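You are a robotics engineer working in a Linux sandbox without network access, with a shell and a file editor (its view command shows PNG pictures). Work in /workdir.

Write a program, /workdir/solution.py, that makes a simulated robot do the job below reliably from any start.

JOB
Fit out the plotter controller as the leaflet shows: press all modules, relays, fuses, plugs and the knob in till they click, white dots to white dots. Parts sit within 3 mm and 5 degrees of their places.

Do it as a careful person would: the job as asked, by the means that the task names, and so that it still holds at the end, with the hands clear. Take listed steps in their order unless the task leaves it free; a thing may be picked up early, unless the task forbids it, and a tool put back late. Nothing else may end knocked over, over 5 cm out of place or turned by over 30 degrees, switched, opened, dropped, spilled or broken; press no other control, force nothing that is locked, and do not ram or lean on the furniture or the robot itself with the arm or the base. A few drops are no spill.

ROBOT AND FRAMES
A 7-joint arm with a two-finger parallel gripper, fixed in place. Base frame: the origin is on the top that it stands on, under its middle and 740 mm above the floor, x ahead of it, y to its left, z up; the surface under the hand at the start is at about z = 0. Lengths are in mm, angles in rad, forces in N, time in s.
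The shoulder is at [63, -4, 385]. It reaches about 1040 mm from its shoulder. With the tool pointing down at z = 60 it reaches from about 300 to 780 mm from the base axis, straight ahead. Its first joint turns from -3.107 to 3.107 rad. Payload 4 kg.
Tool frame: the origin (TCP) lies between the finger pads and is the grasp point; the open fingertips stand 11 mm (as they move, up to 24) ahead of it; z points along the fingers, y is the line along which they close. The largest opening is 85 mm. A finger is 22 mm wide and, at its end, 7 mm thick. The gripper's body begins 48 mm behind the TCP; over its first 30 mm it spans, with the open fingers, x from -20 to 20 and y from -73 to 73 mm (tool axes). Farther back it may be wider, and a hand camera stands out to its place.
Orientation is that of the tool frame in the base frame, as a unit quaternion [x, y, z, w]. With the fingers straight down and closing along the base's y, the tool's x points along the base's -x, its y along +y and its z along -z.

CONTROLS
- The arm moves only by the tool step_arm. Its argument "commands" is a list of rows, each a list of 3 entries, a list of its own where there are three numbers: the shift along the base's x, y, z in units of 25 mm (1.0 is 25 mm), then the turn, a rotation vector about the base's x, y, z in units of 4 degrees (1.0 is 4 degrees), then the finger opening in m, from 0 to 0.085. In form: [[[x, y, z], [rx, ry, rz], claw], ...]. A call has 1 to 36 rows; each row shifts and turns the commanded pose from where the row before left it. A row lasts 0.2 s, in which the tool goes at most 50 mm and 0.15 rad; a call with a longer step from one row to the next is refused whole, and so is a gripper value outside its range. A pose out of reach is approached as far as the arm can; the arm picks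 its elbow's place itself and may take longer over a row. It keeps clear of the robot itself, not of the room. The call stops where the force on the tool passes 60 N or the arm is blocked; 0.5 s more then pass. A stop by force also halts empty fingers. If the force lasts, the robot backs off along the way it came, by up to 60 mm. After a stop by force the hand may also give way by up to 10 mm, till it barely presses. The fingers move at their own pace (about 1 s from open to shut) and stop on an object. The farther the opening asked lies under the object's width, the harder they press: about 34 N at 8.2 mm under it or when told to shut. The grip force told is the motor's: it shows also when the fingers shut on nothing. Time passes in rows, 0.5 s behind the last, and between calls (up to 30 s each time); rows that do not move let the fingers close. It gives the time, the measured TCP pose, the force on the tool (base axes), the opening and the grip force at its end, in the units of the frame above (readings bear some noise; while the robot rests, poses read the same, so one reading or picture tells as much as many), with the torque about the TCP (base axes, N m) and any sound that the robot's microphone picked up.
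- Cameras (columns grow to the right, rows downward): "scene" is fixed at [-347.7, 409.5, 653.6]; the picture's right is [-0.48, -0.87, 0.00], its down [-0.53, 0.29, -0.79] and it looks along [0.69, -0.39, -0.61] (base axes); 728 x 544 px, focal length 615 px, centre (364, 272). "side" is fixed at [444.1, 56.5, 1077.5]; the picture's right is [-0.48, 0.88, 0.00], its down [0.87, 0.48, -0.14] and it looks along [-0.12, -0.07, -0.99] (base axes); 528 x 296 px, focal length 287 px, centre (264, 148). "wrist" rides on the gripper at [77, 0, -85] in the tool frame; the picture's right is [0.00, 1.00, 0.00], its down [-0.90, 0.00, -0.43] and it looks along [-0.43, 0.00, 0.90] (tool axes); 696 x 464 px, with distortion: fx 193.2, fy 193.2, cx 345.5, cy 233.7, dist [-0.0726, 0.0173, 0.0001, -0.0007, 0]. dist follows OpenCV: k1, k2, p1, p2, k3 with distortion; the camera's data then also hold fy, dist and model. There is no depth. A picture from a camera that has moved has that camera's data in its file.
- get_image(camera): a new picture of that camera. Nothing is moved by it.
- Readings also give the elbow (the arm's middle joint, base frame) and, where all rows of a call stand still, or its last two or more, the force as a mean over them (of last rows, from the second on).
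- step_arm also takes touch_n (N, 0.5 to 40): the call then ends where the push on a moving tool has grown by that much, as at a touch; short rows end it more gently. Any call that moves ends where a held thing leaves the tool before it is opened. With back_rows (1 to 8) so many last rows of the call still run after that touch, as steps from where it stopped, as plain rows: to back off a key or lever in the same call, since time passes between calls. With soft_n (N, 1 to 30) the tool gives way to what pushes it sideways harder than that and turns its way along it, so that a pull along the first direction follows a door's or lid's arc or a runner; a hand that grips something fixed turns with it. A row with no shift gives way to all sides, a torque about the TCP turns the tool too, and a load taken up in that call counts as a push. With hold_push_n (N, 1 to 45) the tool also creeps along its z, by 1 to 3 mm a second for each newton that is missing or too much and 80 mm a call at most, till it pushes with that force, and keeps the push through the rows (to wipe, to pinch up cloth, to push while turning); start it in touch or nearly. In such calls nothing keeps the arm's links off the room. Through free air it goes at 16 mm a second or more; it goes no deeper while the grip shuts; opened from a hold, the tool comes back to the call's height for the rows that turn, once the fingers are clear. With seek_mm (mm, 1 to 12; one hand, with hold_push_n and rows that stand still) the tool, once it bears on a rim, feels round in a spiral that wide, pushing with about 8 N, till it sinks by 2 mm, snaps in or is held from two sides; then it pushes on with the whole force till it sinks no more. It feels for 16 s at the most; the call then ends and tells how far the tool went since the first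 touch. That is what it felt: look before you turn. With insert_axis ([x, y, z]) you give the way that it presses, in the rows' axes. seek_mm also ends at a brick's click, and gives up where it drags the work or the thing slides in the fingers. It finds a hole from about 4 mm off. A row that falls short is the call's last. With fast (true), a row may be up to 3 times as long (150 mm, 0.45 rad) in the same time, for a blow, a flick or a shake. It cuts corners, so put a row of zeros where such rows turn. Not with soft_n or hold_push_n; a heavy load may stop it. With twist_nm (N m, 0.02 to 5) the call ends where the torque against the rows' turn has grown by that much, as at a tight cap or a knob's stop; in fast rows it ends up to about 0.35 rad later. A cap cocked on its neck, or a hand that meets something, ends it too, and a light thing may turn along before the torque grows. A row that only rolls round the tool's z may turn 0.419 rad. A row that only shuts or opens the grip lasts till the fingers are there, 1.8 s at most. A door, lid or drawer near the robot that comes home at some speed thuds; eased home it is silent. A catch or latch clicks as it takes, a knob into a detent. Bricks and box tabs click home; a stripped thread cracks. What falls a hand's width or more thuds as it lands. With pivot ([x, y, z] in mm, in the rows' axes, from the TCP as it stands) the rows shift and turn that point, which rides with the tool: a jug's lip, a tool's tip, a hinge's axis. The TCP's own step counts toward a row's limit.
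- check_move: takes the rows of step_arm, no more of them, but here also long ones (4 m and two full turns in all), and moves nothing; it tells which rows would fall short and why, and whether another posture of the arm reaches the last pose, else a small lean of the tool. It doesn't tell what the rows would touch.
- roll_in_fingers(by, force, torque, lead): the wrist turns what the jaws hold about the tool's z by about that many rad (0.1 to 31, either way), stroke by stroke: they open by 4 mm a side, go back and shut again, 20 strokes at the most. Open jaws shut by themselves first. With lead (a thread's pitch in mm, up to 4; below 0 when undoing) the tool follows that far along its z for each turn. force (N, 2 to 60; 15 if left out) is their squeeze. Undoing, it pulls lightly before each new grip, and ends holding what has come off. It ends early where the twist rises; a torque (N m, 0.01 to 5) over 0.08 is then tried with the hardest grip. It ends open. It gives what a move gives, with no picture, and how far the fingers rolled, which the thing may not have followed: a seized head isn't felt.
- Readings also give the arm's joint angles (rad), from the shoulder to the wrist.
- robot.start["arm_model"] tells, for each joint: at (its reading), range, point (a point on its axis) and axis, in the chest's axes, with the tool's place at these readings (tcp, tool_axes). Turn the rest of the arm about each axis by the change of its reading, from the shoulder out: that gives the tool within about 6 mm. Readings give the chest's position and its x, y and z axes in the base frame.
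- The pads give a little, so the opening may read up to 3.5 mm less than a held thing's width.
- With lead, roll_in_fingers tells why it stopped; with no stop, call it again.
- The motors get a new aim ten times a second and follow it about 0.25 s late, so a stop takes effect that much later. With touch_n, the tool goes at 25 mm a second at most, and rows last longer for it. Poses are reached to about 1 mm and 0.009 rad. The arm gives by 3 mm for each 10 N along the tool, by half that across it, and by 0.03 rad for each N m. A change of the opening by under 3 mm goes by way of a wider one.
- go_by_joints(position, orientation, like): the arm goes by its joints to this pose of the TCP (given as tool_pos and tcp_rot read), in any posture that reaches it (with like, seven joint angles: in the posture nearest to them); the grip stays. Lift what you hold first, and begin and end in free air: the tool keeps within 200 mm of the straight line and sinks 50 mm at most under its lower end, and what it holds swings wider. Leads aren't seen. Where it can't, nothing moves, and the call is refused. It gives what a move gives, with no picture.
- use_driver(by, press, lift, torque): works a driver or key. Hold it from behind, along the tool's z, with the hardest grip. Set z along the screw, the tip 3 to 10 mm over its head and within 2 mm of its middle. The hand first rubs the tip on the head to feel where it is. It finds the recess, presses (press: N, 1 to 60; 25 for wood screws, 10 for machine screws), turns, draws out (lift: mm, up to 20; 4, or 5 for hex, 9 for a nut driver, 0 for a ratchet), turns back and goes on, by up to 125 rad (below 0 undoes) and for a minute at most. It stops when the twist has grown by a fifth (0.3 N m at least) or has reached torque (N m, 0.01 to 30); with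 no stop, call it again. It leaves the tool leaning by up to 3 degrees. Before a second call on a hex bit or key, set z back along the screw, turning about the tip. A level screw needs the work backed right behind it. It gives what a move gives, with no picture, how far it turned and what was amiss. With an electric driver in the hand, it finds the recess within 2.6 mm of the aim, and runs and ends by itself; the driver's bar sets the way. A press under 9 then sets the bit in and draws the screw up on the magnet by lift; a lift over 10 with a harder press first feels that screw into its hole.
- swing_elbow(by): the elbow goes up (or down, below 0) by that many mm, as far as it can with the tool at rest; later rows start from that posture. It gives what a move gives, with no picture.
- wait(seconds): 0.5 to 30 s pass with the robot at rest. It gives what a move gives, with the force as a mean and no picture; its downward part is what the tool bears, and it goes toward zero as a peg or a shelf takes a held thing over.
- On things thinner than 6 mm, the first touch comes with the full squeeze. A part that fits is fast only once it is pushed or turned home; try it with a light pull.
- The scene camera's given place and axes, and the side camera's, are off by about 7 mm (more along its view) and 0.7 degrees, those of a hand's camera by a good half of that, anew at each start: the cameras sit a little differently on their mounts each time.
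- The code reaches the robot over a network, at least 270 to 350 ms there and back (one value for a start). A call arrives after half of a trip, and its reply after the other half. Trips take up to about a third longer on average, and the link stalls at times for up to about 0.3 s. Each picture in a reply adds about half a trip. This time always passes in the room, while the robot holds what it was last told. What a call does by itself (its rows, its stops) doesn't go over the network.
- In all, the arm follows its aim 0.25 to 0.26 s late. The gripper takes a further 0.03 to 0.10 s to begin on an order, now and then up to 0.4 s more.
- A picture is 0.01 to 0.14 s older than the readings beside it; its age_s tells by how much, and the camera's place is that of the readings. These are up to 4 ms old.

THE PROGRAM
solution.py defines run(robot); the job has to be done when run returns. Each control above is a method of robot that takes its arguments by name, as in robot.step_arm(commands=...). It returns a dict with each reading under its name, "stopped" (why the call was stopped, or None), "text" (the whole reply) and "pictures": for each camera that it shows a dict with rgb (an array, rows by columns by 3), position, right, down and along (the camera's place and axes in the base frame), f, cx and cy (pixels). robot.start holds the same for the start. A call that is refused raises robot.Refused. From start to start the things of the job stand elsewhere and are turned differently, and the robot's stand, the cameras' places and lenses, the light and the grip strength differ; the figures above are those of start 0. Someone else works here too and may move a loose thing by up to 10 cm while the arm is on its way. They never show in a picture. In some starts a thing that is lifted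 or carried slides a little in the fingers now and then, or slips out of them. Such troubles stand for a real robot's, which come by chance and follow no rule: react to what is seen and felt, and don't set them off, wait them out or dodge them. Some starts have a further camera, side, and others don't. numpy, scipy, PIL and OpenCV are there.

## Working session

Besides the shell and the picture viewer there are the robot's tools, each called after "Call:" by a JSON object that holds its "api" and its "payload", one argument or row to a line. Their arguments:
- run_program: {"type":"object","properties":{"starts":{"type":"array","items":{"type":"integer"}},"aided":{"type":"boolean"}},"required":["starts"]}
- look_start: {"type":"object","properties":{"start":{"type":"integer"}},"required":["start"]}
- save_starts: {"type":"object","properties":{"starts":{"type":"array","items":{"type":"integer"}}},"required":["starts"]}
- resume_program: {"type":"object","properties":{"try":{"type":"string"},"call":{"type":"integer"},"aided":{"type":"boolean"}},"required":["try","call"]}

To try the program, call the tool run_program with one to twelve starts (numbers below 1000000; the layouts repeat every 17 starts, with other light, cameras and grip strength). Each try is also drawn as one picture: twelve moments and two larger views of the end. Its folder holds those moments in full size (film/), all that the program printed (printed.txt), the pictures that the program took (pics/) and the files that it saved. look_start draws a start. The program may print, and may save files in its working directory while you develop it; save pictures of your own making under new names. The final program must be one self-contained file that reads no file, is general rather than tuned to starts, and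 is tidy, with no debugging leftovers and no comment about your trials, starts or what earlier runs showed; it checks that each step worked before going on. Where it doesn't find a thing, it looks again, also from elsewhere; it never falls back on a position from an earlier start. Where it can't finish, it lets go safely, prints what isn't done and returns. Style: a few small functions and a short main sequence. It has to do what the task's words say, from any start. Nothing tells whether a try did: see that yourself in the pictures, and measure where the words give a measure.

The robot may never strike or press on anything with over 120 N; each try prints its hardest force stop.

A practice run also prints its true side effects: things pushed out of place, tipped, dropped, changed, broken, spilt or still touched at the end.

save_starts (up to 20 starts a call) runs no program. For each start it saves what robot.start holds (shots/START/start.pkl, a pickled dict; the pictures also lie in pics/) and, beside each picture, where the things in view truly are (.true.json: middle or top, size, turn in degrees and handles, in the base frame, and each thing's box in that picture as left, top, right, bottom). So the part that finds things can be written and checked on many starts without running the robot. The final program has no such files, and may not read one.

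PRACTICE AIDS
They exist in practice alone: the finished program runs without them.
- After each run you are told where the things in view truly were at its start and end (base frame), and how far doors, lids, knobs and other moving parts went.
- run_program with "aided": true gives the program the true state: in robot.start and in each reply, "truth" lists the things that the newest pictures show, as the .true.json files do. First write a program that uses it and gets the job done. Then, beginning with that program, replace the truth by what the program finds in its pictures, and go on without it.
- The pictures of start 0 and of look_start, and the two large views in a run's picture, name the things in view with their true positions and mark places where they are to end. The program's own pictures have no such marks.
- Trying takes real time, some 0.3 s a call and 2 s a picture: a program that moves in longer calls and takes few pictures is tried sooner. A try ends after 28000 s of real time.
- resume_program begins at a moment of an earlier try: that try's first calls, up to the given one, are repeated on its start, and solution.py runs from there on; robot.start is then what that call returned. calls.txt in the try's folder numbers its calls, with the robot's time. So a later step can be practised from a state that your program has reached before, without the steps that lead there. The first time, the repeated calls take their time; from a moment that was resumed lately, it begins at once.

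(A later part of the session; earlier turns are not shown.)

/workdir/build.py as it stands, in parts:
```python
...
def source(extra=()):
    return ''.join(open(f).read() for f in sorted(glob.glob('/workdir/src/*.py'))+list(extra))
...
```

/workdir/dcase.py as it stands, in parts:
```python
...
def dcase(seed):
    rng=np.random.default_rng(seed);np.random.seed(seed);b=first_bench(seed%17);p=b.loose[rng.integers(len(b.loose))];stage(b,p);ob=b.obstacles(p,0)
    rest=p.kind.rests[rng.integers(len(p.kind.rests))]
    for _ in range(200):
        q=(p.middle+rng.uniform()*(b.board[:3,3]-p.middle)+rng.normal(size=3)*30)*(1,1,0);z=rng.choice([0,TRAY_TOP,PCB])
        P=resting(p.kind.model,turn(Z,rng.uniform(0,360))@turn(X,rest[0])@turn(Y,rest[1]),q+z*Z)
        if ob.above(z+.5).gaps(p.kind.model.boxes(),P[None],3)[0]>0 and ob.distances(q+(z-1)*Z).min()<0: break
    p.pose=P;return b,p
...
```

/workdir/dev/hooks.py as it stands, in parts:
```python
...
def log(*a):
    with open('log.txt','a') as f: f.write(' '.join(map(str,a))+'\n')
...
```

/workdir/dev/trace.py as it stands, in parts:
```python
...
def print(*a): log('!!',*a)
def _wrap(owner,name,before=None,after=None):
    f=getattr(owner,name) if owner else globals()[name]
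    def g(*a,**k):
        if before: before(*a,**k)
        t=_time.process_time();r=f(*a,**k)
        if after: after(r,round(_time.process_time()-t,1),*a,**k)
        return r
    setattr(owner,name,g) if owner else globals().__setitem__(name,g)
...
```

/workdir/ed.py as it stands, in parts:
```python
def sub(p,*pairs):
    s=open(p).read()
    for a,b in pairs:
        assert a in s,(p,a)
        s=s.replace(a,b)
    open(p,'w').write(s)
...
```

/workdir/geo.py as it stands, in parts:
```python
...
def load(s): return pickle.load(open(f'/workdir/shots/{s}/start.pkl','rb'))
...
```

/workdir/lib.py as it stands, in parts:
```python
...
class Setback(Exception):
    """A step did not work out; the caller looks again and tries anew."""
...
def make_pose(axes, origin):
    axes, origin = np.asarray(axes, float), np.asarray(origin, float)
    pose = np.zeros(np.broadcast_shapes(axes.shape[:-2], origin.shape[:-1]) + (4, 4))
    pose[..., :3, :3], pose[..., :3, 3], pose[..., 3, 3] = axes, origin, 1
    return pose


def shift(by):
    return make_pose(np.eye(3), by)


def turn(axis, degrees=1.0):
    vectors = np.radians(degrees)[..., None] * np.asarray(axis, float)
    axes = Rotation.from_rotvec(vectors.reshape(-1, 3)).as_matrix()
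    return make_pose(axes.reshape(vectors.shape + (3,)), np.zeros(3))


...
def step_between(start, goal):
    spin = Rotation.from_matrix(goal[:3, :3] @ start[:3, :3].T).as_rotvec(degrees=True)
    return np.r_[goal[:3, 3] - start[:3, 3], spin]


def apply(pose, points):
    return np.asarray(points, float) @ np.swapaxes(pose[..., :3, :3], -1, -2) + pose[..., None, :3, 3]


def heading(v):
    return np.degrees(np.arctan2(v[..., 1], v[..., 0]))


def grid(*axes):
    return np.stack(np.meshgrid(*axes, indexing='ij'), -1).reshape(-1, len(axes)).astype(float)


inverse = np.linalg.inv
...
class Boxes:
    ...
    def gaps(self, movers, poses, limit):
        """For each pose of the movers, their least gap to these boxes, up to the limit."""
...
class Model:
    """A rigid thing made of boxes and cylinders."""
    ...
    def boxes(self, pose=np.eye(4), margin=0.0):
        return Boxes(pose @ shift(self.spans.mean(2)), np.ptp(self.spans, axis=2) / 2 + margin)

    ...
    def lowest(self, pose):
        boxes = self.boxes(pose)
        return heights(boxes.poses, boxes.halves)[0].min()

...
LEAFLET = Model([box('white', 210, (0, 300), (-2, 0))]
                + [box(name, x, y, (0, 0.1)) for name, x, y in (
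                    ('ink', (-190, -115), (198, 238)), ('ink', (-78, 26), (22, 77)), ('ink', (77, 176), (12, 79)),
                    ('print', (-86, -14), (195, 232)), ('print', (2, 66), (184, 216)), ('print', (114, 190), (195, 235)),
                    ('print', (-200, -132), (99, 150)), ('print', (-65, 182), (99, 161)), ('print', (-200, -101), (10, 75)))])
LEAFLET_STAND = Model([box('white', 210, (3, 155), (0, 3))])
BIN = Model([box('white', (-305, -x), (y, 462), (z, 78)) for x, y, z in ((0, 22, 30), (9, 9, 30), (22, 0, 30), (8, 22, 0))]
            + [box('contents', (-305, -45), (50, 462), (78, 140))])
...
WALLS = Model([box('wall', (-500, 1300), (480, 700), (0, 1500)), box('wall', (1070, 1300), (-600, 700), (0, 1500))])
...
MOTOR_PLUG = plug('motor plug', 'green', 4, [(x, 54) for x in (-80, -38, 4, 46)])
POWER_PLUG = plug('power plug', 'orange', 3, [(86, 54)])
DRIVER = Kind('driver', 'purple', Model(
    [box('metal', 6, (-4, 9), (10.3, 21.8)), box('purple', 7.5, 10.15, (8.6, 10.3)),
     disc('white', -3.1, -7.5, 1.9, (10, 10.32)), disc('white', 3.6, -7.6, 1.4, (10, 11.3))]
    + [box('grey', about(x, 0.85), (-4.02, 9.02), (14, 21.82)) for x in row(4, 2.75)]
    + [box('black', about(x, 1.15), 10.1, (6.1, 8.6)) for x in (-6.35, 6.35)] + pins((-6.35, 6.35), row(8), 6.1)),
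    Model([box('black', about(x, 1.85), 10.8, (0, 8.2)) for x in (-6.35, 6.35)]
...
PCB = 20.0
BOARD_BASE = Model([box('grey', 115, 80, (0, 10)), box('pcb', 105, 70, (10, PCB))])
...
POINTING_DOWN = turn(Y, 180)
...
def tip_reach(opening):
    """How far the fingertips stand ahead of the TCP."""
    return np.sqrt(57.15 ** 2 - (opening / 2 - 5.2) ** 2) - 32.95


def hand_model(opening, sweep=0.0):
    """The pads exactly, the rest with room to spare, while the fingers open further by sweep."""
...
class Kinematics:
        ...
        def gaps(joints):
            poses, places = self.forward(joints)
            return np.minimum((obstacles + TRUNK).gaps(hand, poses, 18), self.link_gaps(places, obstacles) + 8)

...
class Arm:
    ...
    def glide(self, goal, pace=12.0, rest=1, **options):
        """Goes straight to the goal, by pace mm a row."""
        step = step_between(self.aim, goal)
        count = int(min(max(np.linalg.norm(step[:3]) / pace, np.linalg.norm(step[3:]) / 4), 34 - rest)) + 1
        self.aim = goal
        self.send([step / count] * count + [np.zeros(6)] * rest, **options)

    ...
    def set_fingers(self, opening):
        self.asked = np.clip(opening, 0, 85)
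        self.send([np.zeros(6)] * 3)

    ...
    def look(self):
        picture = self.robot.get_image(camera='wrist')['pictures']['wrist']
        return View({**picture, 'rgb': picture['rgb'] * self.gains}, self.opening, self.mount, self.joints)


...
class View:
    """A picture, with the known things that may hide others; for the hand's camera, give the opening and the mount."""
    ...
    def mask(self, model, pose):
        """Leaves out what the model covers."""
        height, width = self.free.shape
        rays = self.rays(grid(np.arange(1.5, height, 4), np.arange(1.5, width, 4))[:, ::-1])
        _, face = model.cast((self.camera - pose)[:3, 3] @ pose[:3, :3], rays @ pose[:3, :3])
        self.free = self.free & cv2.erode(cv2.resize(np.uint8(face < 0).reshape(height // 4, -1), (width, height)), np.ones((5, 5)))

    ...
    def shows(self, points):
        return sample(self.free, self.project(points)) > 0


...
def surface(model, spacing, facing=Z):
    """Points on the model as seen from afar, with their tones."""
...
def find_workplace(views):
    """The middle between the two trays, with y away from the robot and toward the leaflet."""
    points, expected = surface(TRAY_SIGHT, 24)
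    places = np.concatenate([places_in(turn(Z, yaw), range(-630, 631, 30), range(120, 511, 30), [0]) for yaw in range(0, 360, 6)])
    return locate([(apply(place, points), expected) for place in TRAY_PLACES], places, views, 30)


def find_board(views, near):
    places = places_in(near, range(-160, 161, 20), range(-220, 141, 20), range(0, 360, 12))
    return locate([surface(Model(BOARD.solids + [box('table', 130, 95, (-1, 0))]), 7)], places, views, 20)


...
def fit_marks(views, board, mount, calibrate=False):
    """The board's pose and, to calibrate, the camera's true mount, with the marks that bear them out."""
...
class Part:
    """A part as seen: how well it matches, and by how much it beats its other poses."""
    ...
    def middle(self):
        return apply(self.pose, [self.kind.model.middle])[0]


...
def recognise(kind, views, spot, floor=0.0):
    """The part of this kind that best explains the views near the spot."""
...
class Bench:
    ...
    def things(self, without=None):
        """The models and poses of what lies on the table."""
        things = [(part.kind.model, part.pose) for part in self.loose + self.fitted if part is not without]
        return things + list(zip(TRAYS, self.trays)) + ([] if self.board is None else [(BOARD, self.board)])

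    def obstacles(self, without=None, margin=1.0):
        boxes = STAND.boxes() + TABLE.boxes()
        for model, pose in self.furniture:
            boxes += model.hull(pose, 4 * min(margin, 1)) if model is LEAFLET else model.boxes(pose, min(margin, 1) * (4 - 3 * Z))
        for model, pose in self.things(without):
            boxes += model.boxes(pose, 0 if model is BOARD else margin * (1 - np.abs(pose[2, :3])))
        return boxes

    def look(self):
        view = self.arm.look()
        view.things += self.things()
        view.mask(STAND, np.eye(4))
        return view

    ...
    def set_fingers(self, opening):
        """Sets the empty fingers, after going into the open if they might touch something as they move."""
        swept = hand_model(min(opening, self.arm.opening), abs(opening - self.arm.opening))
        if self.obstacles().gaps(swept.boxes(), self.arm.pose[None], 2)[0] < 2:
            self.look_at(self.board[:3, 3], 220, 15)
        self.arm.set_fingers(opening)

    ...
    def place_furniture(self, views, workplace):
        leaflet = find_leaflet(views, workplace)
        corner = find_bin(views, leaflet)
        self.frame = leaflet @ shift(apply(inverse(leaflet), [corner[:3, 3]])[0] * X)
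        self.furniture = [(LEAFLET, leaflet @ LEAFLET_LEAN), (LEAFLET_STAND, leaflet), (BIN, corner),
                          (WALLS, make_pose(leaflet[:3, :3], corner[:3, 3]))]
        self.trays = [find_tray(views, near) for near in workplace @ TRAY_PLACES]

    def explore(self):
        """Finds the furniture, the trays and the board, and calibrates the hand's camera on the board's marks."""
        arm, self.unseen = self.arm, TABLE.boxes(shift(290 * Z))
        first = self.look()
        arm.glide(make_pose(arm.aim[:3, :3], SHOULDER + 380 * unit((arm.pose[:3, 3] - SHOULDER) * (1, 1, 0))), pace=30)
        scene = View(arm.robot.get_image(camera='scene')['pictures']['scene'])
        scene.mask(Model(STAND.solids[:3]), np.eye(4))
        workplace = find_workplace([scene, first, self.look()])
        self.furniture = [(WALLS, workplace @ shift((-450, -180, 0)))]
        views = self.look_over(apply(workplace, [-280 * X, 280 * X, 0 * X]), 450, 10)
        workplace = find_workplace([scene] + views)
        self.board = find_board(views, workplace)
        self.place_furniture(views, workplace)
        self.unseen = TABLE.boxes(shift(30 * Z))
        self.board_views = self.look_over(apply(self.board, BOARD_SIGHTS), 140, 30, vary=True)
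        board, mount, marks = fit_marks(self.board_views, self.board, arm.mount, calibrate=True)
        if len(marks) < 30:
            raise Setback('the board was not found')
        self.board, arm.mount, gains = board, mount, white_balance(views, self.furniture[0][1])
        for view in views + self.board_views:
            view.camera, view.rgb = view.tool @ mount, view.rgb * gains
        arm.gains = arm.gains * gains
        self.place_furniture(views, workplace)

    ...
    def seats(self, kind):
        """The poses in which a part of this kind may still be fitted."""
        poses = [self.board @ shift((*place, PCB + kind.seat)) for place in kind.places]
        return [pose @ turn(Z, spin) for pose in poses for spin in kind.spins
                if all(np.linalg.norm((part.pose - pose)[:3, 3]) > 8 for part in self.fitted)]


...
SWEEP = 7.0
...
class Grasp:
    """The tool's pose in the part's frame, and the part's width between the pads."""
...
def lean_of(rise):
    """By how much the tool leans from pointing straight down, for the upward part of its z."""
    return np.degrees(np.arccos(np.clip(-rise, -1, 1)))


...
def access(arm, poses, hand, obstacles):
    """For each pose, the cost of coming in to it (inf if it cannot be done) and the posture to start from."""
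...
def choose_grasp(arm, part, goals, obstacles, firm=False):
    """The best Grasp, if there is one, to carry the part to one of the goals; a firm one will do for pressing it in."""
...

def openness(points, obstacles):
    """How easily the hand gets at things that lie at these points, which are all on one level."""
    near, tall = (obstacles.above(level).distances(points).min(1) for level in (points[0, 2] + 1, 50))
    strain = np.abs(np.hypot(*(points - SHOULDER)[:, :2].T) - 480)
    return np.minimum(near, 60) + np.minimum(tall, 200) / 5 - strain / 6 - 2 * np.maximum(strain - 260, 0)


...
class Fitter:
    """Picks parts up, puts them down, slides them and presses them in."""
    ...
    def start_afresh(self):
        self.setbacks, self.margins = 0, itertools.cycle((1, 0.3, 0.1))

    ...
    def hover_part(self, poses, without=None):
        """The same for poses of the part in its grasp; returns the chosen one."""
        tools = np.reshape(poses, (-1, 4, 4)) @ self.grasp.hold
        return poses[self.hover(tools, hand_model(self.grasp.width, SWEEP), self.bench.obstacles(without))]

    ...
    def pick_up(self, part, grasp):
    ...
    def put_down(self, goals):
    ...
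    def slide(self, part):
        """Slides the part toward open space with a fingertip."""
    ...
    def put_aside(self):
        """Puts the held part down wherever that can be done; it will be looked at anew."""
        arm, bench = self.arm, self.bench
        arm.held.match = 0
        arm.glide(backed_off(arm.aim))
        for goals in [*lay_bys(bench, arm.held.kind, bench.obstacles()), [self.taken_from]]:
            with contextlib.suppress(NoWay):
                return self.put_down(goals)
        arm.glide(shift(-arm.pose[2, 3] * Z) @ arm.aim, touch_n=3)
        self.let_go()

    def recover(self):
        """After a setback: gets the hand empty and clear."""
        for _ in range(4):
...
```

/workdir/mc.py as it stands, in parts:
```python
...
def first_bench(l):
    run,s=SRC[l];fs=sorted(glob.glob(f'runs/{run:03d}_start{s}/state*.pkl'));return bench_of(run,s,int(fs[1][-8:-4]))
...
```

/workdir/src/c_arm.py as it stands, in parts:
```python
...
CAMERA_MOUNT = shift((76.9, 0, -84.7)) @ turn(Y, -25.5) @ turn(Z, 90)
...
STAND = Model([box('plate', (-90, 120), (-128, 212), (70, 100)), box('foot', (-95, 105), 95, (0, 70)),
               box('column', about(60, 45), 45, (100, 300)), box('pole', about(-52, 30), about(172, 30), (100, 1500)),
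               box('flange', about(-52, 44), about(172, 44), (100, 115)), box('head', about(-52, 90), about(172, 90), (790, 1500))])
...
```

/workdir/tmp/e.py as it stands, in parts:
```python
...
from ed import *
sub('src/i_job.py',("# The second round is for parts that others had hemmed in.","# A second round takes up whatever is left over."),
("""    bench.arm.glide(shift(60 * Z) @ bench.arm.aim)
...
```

```bash
cd /workdir && export OMP_NUM_THREADS=1 OPENBLAS_NUM_THREADS=1 && cat > rp.py <<'E'
"""views from a run's pics folder"""
from mc import *
import re,json
def files(d): return sorted([f for f in glob.glob(d+'/pics/*.png') if '/000_' not in f],key=lambda f:int(re.findall(r'/(\d+)_[a-z]+.png',f)[0]))
def pic(f):
    p=json.load(open(f[:-3]+'json'));p['rgb']=cv2.imread(f)[...,::-1].copy();return p
def wv(f,opening=85,mount=CAMERA_MOUNT):
    v=View(pic(f),opening,mount);v.mask(STAND,np.eye(4));return v
E
cat > t16.py <<'E'
from rp import *
for d in sys.argv[1:]:
    fs=files(d)[:11]
    if 'scene' not in fs[1]: print(d,'skip');continue
    early=[wv(fs[0]),wv(fs[2])];scene=View(pic(fs[1]));scene.mask(Model(STAND.solids[:3]),np.eye(4))
    views=[wv(f) for f in fs[3:6]]
    wp=find_workplace([scene]+views)
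    a=find_board(views,wp);b=find_board(early+views,wp)
    pts=apply(b,surface(BOARD_BASE,10)[0])
    _,_,marks=fit_marks([wv(f) for f in fs[6:11]],b,CAMERA_MOUNT,True)
    fin,_,m2=fit_marks([wv(f) for f in fs[6:11]],a,CAMERA_MOUNT,True)
    print(d[5:],'old',step_between(fin,a)[[0,1,5]].round(1),len(m2),'new',step_between(fin,b)[[0,1,5]].round(1),len(marks),'rel',apply(inverse(wp),[b[:3,3]])[0,:2].round(),'seen',[round(float(v.shows(pts).mean()),1) for v in early+views],flush=True)
E
(python3 t16.py runs/025_start* > tmp/t16a.txt 2>&1 & python3 t16.py runs/026_start* > tmp/t16b.txt 2>&1; wait); cat tmp/t16a.txt tmp/t16b.txt
```

```text
025_start2023 old [-1.1  5.  -0.9] 79 new [ 1.6  2.4 -0.9] 79 rel [-2. 32.] seen [1.0, 1.0, 0.0, 1.0, 1.0]
025_start2024 old [-5.8 -3.2 -0.2] 76 new [-6.8 -3.7 -0.6] 76 rel [-0. 29.] seen [0.8, 1.0, 0.0, 1.0, 1.0]
025_start2025 old [-4.6 -4.6 -1.1] 82 new [-4.1 -4.2 -0.8] 83 rel [-1. 27.] seen [1.0, 1.0, 0.3, 0.0, 1.0]
025_start2026 old [-2.9 -6.8 -0.5] 75 new [-2.2 -6.4 -0.7] 74 rel [ 8. 32.] seen [0.6, 1.0, 0.0, 1.0, 1.0]
025_start2027 old [ 2.7 -2.1 -0.7] 66 new [ 2.7 -1.5 -0.5] 66 rel [  11. -138.] seen [1.0, 1.0, 0.0, 1.0, 1.0]
025_start2028 old [-5.   1.2 -0.9] 59 new [-4.8  1.5 -1.1] 59 rel [-7. 40.] seen [1.0, 1.0, 0.6, 1.0, 1.0]
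025_start2029 old [ 2.7 -5.7 -0.7] 76 new [ 2.1 -5.  -1. ] 77 rel [ 2. 22.] seen [1.0, 1.0, 0.0, 1.0, 1.0]
025_start2030 old [-1.7 -0.8 -0.6] 89 new [-2.  -0.6 -0.2] 89 rel [-3. 65.] seen [1.0, 1.0, 1.0, 0.0, 1.0]
025_start2031 old [ 4.2  5.9 -2.4] 71 new [ 3.5  3.5 -0.9] 71 rel [-1. 43.] seen [1.0, 1.0, 1.0, 0.0, 1.0]
025_start2036 old [-1.3 -1.  -0.4] 93 new [-0.2 -2.4 -0. ] 92 rel [ 1. 44.] seen [1.0, 1.0, 0.5, 0.0, 1.0]
025_start2037 old [ 1.  -1.8 -0.5] 101 new [ 1.7 -1.6 -0.6] 101 rel [ 2. 29.] seen [1.0, 1.0, 0.3, 0.1, 1.0]
025_start2039 old [-2.   1.4 -0.3] 95 new [-1.3 -1.1 -0.7] 95 rel [ 3. 35.] seen [1.0, 1.0, 0.2, 0.1, 1.0]
026_start2032 old [ 4.  -7.2 -3.4] 101 new [ 5.7 -7.1 -2.3] 101 rel [-1. 33.] seen [1.0, 1.0, 0.3, 0.0, 1.0]
026_start2033 old [-0.1  2.2  0.9] 64 new [-0.8  1.1  0.4] 65 rel [-13.  19.] seen [1.0, 1.0, 1.0, 0.2, 1.0]
026_start2034 old [ 3.   1.6 -0.3] 85 new [ 5.1  1.7 -0.6] 82 rel [-14.  25.] seen [0.6, 1.0, 1.0, 0.0, 1.0]
026_start2035 old [-0.9 -1.7 -1.6] 63 new [-0.9 -0.5 -0.7] 62 rel [ -9. -23.] seen [1.0, 1.0, 0.0, 0.6, 1.0]
026_start2038 old [-5.3  5.9 -0.5] 84 new [-8.4 -1.  -0.2] 85 rel [1. 4.] seen [1.0, 1.0, 1.0, 0.0, 1.0]
026_start51004 old [ 1.   0.5 -6.5] 5 new [-17.5 277.1   2.5] 19 rel [  11. -135.] seen [1.0, 1.0, 0.0, 0.0, 0.5]
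026_start51008 old [-3.7  8.5 -4.8] 74 new [-2.3 -0.  -2. ] 74 rel [-2. 26.] seen [1.0, 1.0, 1.0, 0.0, 1.0]
026_start51009 old [-0.6  0.  -0.8] 104 new [ 2.5 -1.9 -0.6] 104 rel [ 1. 34.] seen [1.0, 1.0, 0.3, 0.1, 1.0]
026_start51011 old [  2.1 -11.6   0.7] 77 new [-0.5 -3.6 -1.5] 77 rel [-11.  22.] seen [0.7, 1.0, 1.0, 0.0, 1.0]
026_start51012 old [-0.3 -1.4 -0.5] 78 new [-0.8 -1.8 -0.6] 78 rel [-12. -26.] seen [1.0, 1.0, 0.0, 1.0, 1.0]
026_start51013 old [-3.6 -0.6 -0.8] 88 new [-0.9 -2.5 -1.2] 87 rel [-4. 42.] seen [1.0, 1.0, 0.6, 0.0, 1.0]
026_start51015 old [-0.8  1.4 -0.2] 71 new [-2.1  2.1  0.2] 72 rel [-10.   6.] seen [1.0, 1.0, 0.0, 1.0, 1.0]
```

```bash
cd /workdir && export OMP_NUM_THREADS=1 OPENBLAS_NUM_THREADS=1 && cat > t17.py <<'E'
from rp import *
d='runs/026_start2032';fs=files(d);num=lambda f:int(re.findall(r'/(\d+)_[a-z]+.png',f)[0])
b=first_bench(9)
early=[wv(fs[0]),wv(fs[2])];views=[wv(f) for f in fs[3:6]];wp=find_workplace(early+views)
board,mount,_=fit_marks([wv(f) for f in fs[6:11]],find_board(early+views,wp),CAMERA_MOUNT,True)
views=[wv(f,85,mount) for f in fs[3:6]];b.board=board;b.place_furniture(views,wp);b.arm.mount=mount
b.loose=[];b.fitted=[]
for k in (MOTOR_PLUG,POWER_PLUG):
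    while b.seats(k): b.fitted.append(Part(k,b.seats(k)[0]))
for _ in range(3): b.fitted.append(Part(DRIVER,b.seats(DRIVER)[0]))
out=[]
# slides: gaps of >=9 calls between pictures
ends=[i for i in range(len(fs)-1) if num(fs[i+1])-num(fs[i])>=9 and 440<num(fs[i])<2260]
for i in ends[:5]+ends[-3:]:
    vs=[wv(f,85,mount) for f in fs[i-3:i+1]]
    for v in vs: v.things+=b.things()
    p=recognise(DRIVER,vs,apply(board,[(-55,33,PCB+10)])[0],PCB)
    res=[]
    for m in (3,2,1,.3,0):
        g=choose_grasp(b.arm,p,[p.pose],b.obstacles(p,m));res.append(g and round(g.width))
    print(num(fs[i]),round(p.match,2),round(p.lead,1),apply(inverse(board),[p.middle])[0].round(1),(inverse(board)@p.pose)[:3,2].round(2),res,flush=True)
    out.append(p.pose)
pickle.dump((board,b.frame,[q for _,q in b.furniture],b.trays,out),open('tmp/lane.pkl','wb'))
E
python3 t17.py
```

```text
499 0.57 16.1 [-51.9  35.4  27.5] [ 0.69 -0.71 -0.14] [None, None, None, None, None]
563 0.65 14.8 [-55.4  30.8  27.5] [ 0.69 -0.71 -0.14] [None, None, None, None, None]
615 0.49 14.5 [-56.6  30.4  27.5] [ 0.68 -0.72 -0.14] [None, None, None, None, None]
677 0.55 17.2 [-57.2  31.   27.5] [ 0.68 -0.72 -0.14] [None, None, None, None, None]
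740 0.56 16.5 [-57.4  31.1  27.5] [ 0.67 -0.73 -0.14] [None, None, None, None, None]
2128 0.7 12.3 [-50.4  34.   27.5] [ 0.55 -0.82 -0.14] [None, None, None, None, None]
2189 0.58 12.5 [-56.6  28.2  27.5] [ 0.56 -0.82 -0.14] [None, None, None, None, None]
2243 0.3 0.6 [-38.6  21.7  27.5] [ 0.15 -0.98 -0.14] [None, None, 20, 20, 20]
```

```bash
cd /workdir && ls dev && cat dev/hooks.py dev/trace.py && tail -n 40 dev/drop*.py 2>/dev/null; cat viz.py | head -60; cat chk.sh
```

```text
e1.py
e2.py
e3.py
e4.py
e5.py
e6.py
e7.py
hooks.py
known.py
room.py
trace.py

import pickle as _pk, time as _time, traceback as _tb
np.set_printoptions(precision=2, suppress=True, linewidth=200)
_T0=_time.time()
def log(*a):
    with open('log.txt','a') as f: f.write(' '.join(map(str,a))+'\n')
class Spy:
    """wraps the robot: logs calls, saves pictures"""
    def __init__(s,robot):
        s.r=robot;s.start=robot.start;s.Refused=robot.Refused;s.n=0;s.k=0;s.last=robot.start;s.tag='';s.truth=robot.start.get('truth',[])
        globals()['SPY']=s
    def __getattr__(s,name):
        def call(**kw):
            s.k+=1
            try: r=getattr(s.r,name)(**kw)
            except s.Refused as e:
                log(f'    #{s.k}',name,'REFUSED',e,{k:np.round(v,2) for k,v in kw.items() if k!='commands'});raise
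            s.truth=r.get('truth',s.truth)
            if name=='get_image':
                d=dict(r);d['state']={k:v for k,v in s.last.items() if k not in('pictures','truth','arm_model')};d['tag']=s.tag;d['call']=s.k
                d['pictures']={c:{k:v for k,v in p.items() if k!='rgb'} for c,p in r['pictures'].items()}
                _pk.dump(d,open(f'shot{s.n:03d}.pkl','wb'));log(f'    #{s.k} shot {s.n}',s.tag);s.n+=1
            elif 'tool_pos' in r:
                s.last=r
                extra=[l for l in r['text'].split('\n') if l.split(':')[0] not in('time','tool_pos','tcp_rot','ft_force','mean force','torque','grip_width','finger_force','joint angles','elbow','chest position','chest axes',"joints allow a turn about the tool's z of")]
                o={k:v for k,v in kw.items() if k not in('commands','position','orientation','like')}
                dq=f"dq {np.abs(np.array(r['joint angles'])-kw['like']).max():.2f} q {np.array(r['joint angles'])}" if 'like' in kw else f"d {np.sum([c[0] for c in kw['commands']],0)*25} g{kw['commands'][-1][2]*1000:.1f}" if 'commands' in kw else ''
                log(f'    #{s.k}',name[:4],f"t{r['time']:.0f}/{_time.time()-_T0:.0f}",dq,o or '','->',r['tool_pos'],'F',r.get('mean force',r['ft_force']),'w',r['grip_width'],r['finger_force'],*extra)
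            return r
        return call
def xyy(P): return np.r_[P[:2,3],heading(P[:3,0])]
import builtins as _bi
def print(*a): log('!!',*a)
def _wrap(owner,name,before=None,after=None):
    f=getattr(owner,name) if owner else globals()[name]
    def g(*a,**k):
        if before: before(*a,**k)
        t=_time.process_time();r=f(*a,**k)
        if after: after(r,round(_time.process_time()-t,1),*a,**k)
        return r
    setattr(owner,name,g) if owner else globals().__setitem__(name,g)
def _tag(t): SPY.tag=t;log('>>',t)
def _true(p):
    T=[t for t in SPY.truth if 'size' in t and 'centre' in t and max(t['size'])<60]
    if not T: return ''
    t=min(T,key=lambda t:np.linalg.norm(t['centre']-p));return f"TRUE {t['name']} {t['centre']} {t['yaw']} {t['tilt']}" if np.linalg.norm(t['centre']-p)<40 else 'TRUE none'
def _desc(p): return f"{p.kind.name} {p.middle.round(1)} yaw {heading(p.pose[:3,0]):.1f} up {p.pose[2,:3]} m {p.match:.2f} lead {p.lead:.1f}"
def _state(b):
    _pk.dump(dict(board=b.board,trays=b.trays,frame=b.frame,furniture=[p for _,p in b.furniture],mount=b.arm.mount,gains=b.arm.gains,held=b.arm.held and (LEAFLET_ORDER.index(b.arm.held.kind),b.arm.held.pose),
      **{k:[(LEAFLET_ORDER.index(p.kind),p.pose) for p in getattr(b,k)] for k in('loose','fitted')}),open(f'state{SPY.k:04d}.pkl','wb'))
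_wrap(Bench,'explore',lambda s:_tag('explore'),lambda r,t,s:(log('board',xyy(s.board),'mount',step_between(CAMERA_MOUNT,s.arm.mount),'frame',xyy(s.frame),s.arm.gains,t),_state(s)))
_wrap(Bench,'search_table',lambda s,*c:_tag('survey'),lambda r,t,s,*a:_state(s))
_wrap(Bench,'search_board',lambda s,c:_tag('boardsearch'))
_wrap(Bench,'inspect',lambda s,p,c:_tag(f'inspect {c} {p.round()}'))
_wrap(None,'recognise',None,lambda r,t,k,v,*a:log('  rec',len(v),_desc(r),t,_true(r.middle)))
_wrap(None,'fit_marks',None,lambda r,t,v,b,*a,**k:log('  marks',len(r[2]),step_between(b,r[0])[[0,1,5]]))
_wrap(None,'choose_grasp',None,lambda r,t,a,p,g,o,firm=False:log('  grasp',firm,len(g),r and (f'{r.width:.1f}',r.hold[:3,2],apply(r.hold,[tip_reach(r.width)*Z])[0]),t))
_wrap(Fitter,'advance',lambda s,p:(_state(s.bench),log('==',_desc(p))))
_wrap(Fitter,'pick_up',lambda s,p,g:_tag('pick '+p.kind.name),lambda r,t,s,p,g:(_state(s.bench),log('  held',s.arm.held.middle)))
_wrap(Bench,'search_near',lambda s,c:_tag(f'near {s.last_seen}'))
_wrap(Bench,'look_into_nooks',lambda s,v:_tag('nooks'))
_wrap(Fitter,'slide',lambda s,p:_tag('drag'))
_wrap(None,'choose_nudge',None,lambda r,t,*a:log('  drag',(apply(r.starts[0],[24*Z])[0]-a[1].middle*(1,1,0)).round(),r.stroke,'lean',lean_of(r.starts[0,2,2]).round(),t))
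_wrap(Fitter,'confirm',None,lambda r,t,s,p,q,v:log('  confirm',(r-q)[:2,3]))
_wrap(Fitter,'put_down',lambda s,g:_tag('put'))
_wrap(Fitter,'press_in',lambda s:_tag('press '+s.arm.held.kind.name),lambda r,t,s:log('++ fitted',s.bench.fitted[-1].kind.name))
_wrap(Bench,'track_trays',lambda s,*v:setattr(SPY,'trays',list(s.trays)),lambda r,t,s,*v:log('  trays',*[step_between(a,b)[[0,1,5]] for a,b in zip(SPY.trays,s.trays)],t))
def _inhand(r,t,s,*a):
    assert _time.time()-_T0<4200,'dev time limit'
    if s.held and SPY.truth:
        P=s.pose@s.held.pose;m=apply(P,[s.held.kind.model.middle])[0];t=min([t for t in SPY.truth if 'size' in t and 'centre' in t] or [dict(centre=0*X,size=[99],tilt=0)],key=lambda t:np.linalg.norm(t['centre']-m)+99*(max(t['size'])>60));d=(t['centre']-m)@s.pose[:3,:3]
        dt=t['tilt']-np.degrees(np.arccos(np.clip(P[2,2],-1,1)))
        if 1.3<np.linalg.norm(d)<22 or abs(dt)>3 and np.linalg.norm(d)<22: log('      SLID',d.round(1),round(dt))
_wrap(Arm,'read',None,_inhand)
_run=run
def run(robot):
    try: _run(Spy(robot))
    except Exception: log('CRASH',_tb.format_exc());raise
    finally: log('cpu',round(_time.process_time()),'real',round(_time.time()-_T0),'MB',__import__('resource').getrusage(0).ru_maxrss>>10)
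from lib import *
import geo,pickle,glob,time,sys
from mont import mont
np.set_printoptions(precision=2,suppress=True,linewidth=170)
def bgr(v): return np.ascontiguousarray(np.clip(v.rgb if hasattr(v,'rgb') else v,0,255).astype(np.uint8)[...,::-1])
def wire(im,project,boxes,col=(0,0,255),scale=1):
    C=grid((-1,1),(-1,1),(-1,1))
    for P,h in zip(boxes.poses,boxes.halves):
        c=apply(P,C*h)
        for i in range(8):
            for b in (1,2,4):
                if not i&b:
                    px=project(c[i]+np.linspace(0,1,12)[:,None]*(c[i|b]-c[i]))
                    cv2.polylines(im,[np.int32(np.clip((px+.5)*scale-.5,-5000,5000)*16)],False,col,1,cv2.LINE_AA,4)
    return im
def xyy(P): return np.r_[P[:2,3],heading(P[:3,0])]
def load_run(run,s):
    """list of dicts with picture (rgb), state, tag, truth"""
    d=f'/workdir/runs/{run:03d}_start{s}'
    fs=sorted(glob.glob(d+'/shot*.pkl'));ps=[p for p in sorted(glob.glob(d+'/pics/*_wrist.png'),key=lambda p:int(p.split('/')[-1].split('_')[0])) if not p.split('/')[-1].startswith('000_')]
    out=[]
    for i,f in enumerate(fs):
        r=pickle.load(open(f,'rb'));p=r['pictures'].get('wrist')
        if p is None: continue
        if 'rgb' not in p: r['png']=ps[len(out)]
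        r['pic']=p;out.append(r)
    return out
def view_of(r,mount=CAMERA_MOUNT):
    p=dict(r['pic'])
    if 'rgb' not in p: p['rgb']=cv2.imread(r['png'])[...,::-1]
    return View(p,r['state']['grip_width'] if 'state' in r else 85,mount)
class _R:
    def __init__(s,start): s.start=start
def bench_of(run,s,call):
    import types
    fs=sorted(glob.glob(f'/workdir/runs/{run:03d}_start{s}/state*.pkl'));f=[f for f in fs if int(f[-8:-4])<=call][-1];S=pickle.load(open(f,'rb'))
    arm=Arm(_R(pickle.load(open(f'/workdir/shots/{s%17}/start.pkl','rb'))));b=Bench(arm)
    b.board,b.trays,b.frame=S['board'],S['trays'],S['frame'];b.furniture=list(zip((LEAFLET,LEAFLET_STAND,BIN,WALLS),S['furniture']))
    arm.mount,arm.gains=S['mount'],S['gains'];b.unseen=TABLE.boxes(shift(30*Z))
    b.loose,b.fitted=([Part(LEAFLET_ORDER[k],p) for k,p in S[n]] for n in('loose','fitted'))
    if S['held']: arm.held=Part(LEAFLET_ORDER[S['held'][0]],S['held'][1])
    return b
def topview(b,centre,half=80,px=400,extra=()):
    im=np.full((px,px,3),255,np.uint8);k=px/2/half
    pr=lambda p:np.c_[(p[:,0]-centre[0])*k+px/2,px/2-(p[:,1]-centre[1])*k]
    wire(im,pr,b.obstacles(margin=0),(90,90,90))
    for p in b.loose: wire(im,pr,p.kind.model.boxes(p.pose),(0,0,255))
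    for e in extra: wire(im,pr,e,(255,0,0))
    return im
def world_bench(s):
    B,T,L,N,parts=pickle.load(open(f'/workdir/tmp/world{s}.pkl','rb'))
    b=Bench(Arm(_R(pickle.load(open(f'/workdir/shots/{s}/start.pkl','rb')))));b.board,b.trays=B,T;b.frame=L@shift(apply(inverse(L),[N[:3,3]])[0]*X)
    b.furniture=[(LEAFLET,L@LEAFLET_LEAN),(LEAFLET_STAND,L),(BIN,N),(WALLS,make_pose(L[:3,:3],N[:3,3]))];b.unseen=TABLE.boxes(shift(30*Z))
    b.loose=[Part(LEAFLET_ORDER[k],p) for k,p in parts];return b
for d in runs/$1_*; do echo "== $d $(grep -c '^++' $d/log.txt) $(tail -1 $d/log.txt)"; grep '^!!' $d/log.txt | uniq -c; grep -c "blocked" $d/log.txt | grep -v '^0'; done
```

```bash
cd /workdir && export OMP_NUM_THREADS=1 OPENBLAS_NUM_THREADS=1 && python3 - <<'E'
from ed import *
sub('src/g_bench.py',
("        first = self.look()\n","        early = [self.look()]\n"),
("        workplace = find_workplace([scene, first, self.look()])\n","        early.append(self.look())\n        workplace = find_workplace([scene] + early)\n"),
("self.board = find_board(views, workplace)","self.board = find_board(early + views, workplace)"))
sub('src/h_grasp.py',
("def openness(points, obstacles):",'''def choose_pinch(arm, part, obstacles, board):
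    """A Grasp across the part's corners, if there is one, for where there is no room at its faces. The part turns in it."""
    frames = make_pose(board[:3, :3], part.middle) @ turn(Z, range(0, 360, 15))
    spans = apply(inverse(frames) @ part.pose, np.concatenate([grid(*solid) for solid in part.kind.model.spans]))[..., 1]
    widths, best, least = np.ptp(spans, axis=1), None, np.inf
    side, rise, pitch = grid(range(-7, 8), (-4, -1.3, 2), range(-30, 31, 15)).T
    for frame, start, width in zip(frames, spans.min(1), widths):
        tips = frame @ shift(np.c_[side, 0 * side + start + width / 2, rise]) @ turn(Y, pitch) @ POINTING_DOWN
        tools, hand = tips @ shift(-tip_reach(widths.min()) * Z), hand_model(widths.min(), width - widths.min() + SWEEP)
        costs = access(arm, tools, hand.boxes(), obstacles)[0] + (np.abs(side) + rise + width) / 15
        if costs.min() < least:
            best, least = Grasp(inverse(part.pose) @ tools[costs.argmin()], width), costs.min()
    return best


def openness(points, obstacles):'''))
sub('src/i_job.py',
("self.setbacks, self.margins = 0, itertools.cycle((1, 0.3, 0.1))","self.setbacks, self.margins, self.pinches = 0, itertools.cycle((1, 0.3, 0.1)), itertools.cycle((False, True))"),
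("""                return self.put_down(goals)
        self.slide(part)
""","""                return self.put_down(goals)
        if next(self.pinches) and (grasp := choose_pinch(self.arm, part, bench.obstacles(part), bench.board)):
            self.pick_up(part, grasp)
            return self.put_aside()
        self.slide(part)
"""))
import build
open('lib.py','w').write(build.source())
E
cat > t18.py <<'E'
from rp import *
from dcase import dcase
b=first_bench(9);b.board,b.frame,fu,b.trays,poses=pickle.load(open('tmp/lane.pkl','rb'));b.furniture=list(zip((LEAFLET,LEAFLET_STAND,BIN,WALLS),fu));b.loose=[];b.fitted=[]
for k in (MOTOR_PLUG,POWER_PLUG):
    while b.seats(k): b.fitted.append(Part(k,b.seats(k)[0]))
for _ in range(3): b.fitted.append(Part(DRIVER,b.seats(DRIVER)[0]))
def show(b,p):
    out=[]
    for m in (1,.3):
        t=time.time();g=choose_pinch(b.arm,p,b.obstacles(p,m),b.board)
        if g: T=inverse(b.board)@p.pose@g.hold;out+=[f'w{g.width:.0f} y{heading(T[:3,1]):.0f} lean{lean_of(T[2,2]):.0f}',apply(T,[24*Z])[0].round(1),f'{time.time()-t:.1f}s'];break
        else: out.append(None)
    print(p.kind.name,apply(inverse(b.board),[p.middle])[0].round(1),*out,flush=True)
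for P in poses[:7]: show(b,Part(DRIVER,P))
for s in (101,102,118,199,203,253,254,305,311): show(*dcase(s))
E
python3 t18.py
```

```text
driver [-51.9  35.4  27.5] w26 y180 lean0 [-53.9  34.4  23.4] 0.9s
driver [-55.4  30.8  27.5] w26 y180 lean0 [-57.4  33.8  23.4] 0.9s
driver [-56.6  30.4  27.5] w26 y180 lean0 [-58.5  34.4  23.4] 0.9s
driver [-57.2  31.   27.5] w26 y180 lean0 [-59.1  34.   23.4] 0.8s
driver [-57.4  31.1  27.5] w26 y180 lean0 [-59.4  34.1  23.4] 0.9s
driver [-50.4  34.   27.5] w24 y180 lean0 [-52.6  34.   23.4] 0.8s
driver [-56.6  28.2  27.5] w24 y180 lean0 [-58.8  34.2  23.4] 0.9s
red fuse [60.4 39.5 22.4] None None
yellow fuse [103.5 -28.2  22.4] w23 y90 lean0 [107.5 -27.8  21.1] 0.4s
yellow fuse [64.  64.2 22.4] None None
yellow fuse [ 53.2 -22.5  22.4] w21 y180 lean0 [ 53.  -22.5  24.4] 0.7s
red fuse [25.1 33.7 22.4] w21 y180 lean0 [26.  33.7 21.1] 0.9s
yellow fuse [ 62.9 -12.5  22.4] w21 y-135 lean0 [58.5 -8.4 21.1] 0.5s
red fuse [59.8 30.5 22.4] None None
red fuse [14.1 32.3 22.4] w22 y180 lean0 [15.2 33.3 21.1] 0.9s
red fuse [17.8 34.5 22.4] w25 y-0 lean0 [18.6 34.5 21.1] 1.0s
```

```bash
cd /workdir && export OMP_NUM_THREADS=1 OPENBLAS_NUM_THREADS=1 && python3 - <<'E'
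from ed import *
sub('src/h_grasp.py',
("    side, rise, pitch = grid(range(-7, 8), (-4, -1.3, 2), range(-30, 31, 15)).T\n",
 "    rises = np.array([-0.55, 0, 0.3]) * (part.middle[2] - part.kind.model.lowest(part.pose))\n    side, rise, pitch = grid(range(-7, 8), rises, range(-30, 31, 15)).T\n"))
import build
open('lib.py','w').write(build.source())
E
python3 t18.py | tail -11
for d in runs/024_*; do echo $d $(tail -1 $d/log.txt) $(stat -c %y $d/log.txt | cut -c12-19); done
cat > dev/drop.py <<'E'

_press=Fitter.press_in
_dropped=set()
def _drop_first(s):
    n=len(s.bench.fitted)
    if n>=7 and n not in _dropped:
        _dropped.add(n)
        if np.random.random()<0.6:
            arm,part=s.arm,s.arm.held
            s.hover_part(s.bench.seats(part.kind))
            spot=apply(s.bench.board,[(np.random.uniform(-60,85),np.random.uniform(-30,40),0)])[0]
            here=apply(arm.pose@part.pose,[part.kind.model.middle])[0]
            by=(spot-here)*(1,1,0);by=by*min(1,50/np.linalg.norm(by))
            if s.bench.obstacles().gaps(arm.hand(),shift([by/2,by])@arm.aim,12).min()>=10: arm.glide(shift(by)@arm.aim,touch_n=6)
            arm.held=None;arm.set_fingers(arm.opening+10)
            raise Setback(f'TEST: let go of the {part.kind.name}')
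    return _press(s)
Fitter.press_in=_drop_first
_wrap(None,'choose_pinch',None,lambda r,t,a,p,o,B:log('!! pinch',p.kind.name,apply(inverse(B),[p.middle])[0].round(),r and round(r.width)))
E
sed -i 's/<4200/<3000/' dev/trace.py; python3 build.py dev/hooks.py dev/trace.py dev/drop.py; python3 -c "import solution"
```

```text
driver [-50.4  34.   27.5] w24 y180 lean0 [-52.6  34.   23.3] 0.7s
driver [-56.6  28.2  27.5] w24 y180 lean0 [-58.8  34.2  23.3] 0.8s
red fuse [60.4 39.5 22.4] None None
yellow fuse [103.5 -28.2  22.4] w23 y90 lean0 [108.5 -27.8  22.4] 0.5s
yellow fuse [64.  64.2 22.4] None None
yellow fuse [ 53.2 -22.5  22.4] w24 y-15 lean0 [ 53.2 -20.4  23.1] 0.6s
red fuse [25.1 33.7 22.4] w21 y180 lean0 [26.  33.7 22.4] 0.9s
yellow fuse [ 62.9 -12.5  22.4] w21 y-135 lean0 [57.8 -7.7 22.4] 0.5s
red fuse [59.8 30.5 22.4] None None
red fuse [14.1 32.3 22.4] w22 y180 lean0 [15.2 34.3 22.4] 0.9s
red fuse [17.8 34.5 22.4] w25 y-0 lean0 [18.6 34.5 22.4] 1.0s
runs/024_start2008 cpu 221 real 1724 MB 685 06:38:56
runs/024_start2012 cpu 188 real 1557 MB 673 06:36:33
runs/024_start2013 cpu 581 real 2415 MB 664 06:49:59
runs/024_start2014 cpu 440 real 2433 MB 670 06:50:17
runs/024_start2015 cpu 197 real 1624 MB 670 06:37:39
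runs/024_start2016 cpu 227 real 1720 MB 664 06:38:21
runs/024_start2017 cpu 220 real 1760 MB 688 06:39:28
runs/024_start2018 cpu 240 real 1875 MB 693 06:41:50
runs/024_start2019 cpu 318 real 2175 MB 665 06:46:25
runs/024_start2020 cpu 214 real 1785 MB 705 06:39:25
runs/024_start2021 cpu 175 real 1519 MB 672 06:35:28
runs/024_start2022 cpu 175 real 1596 MB 697 06:37:10
```

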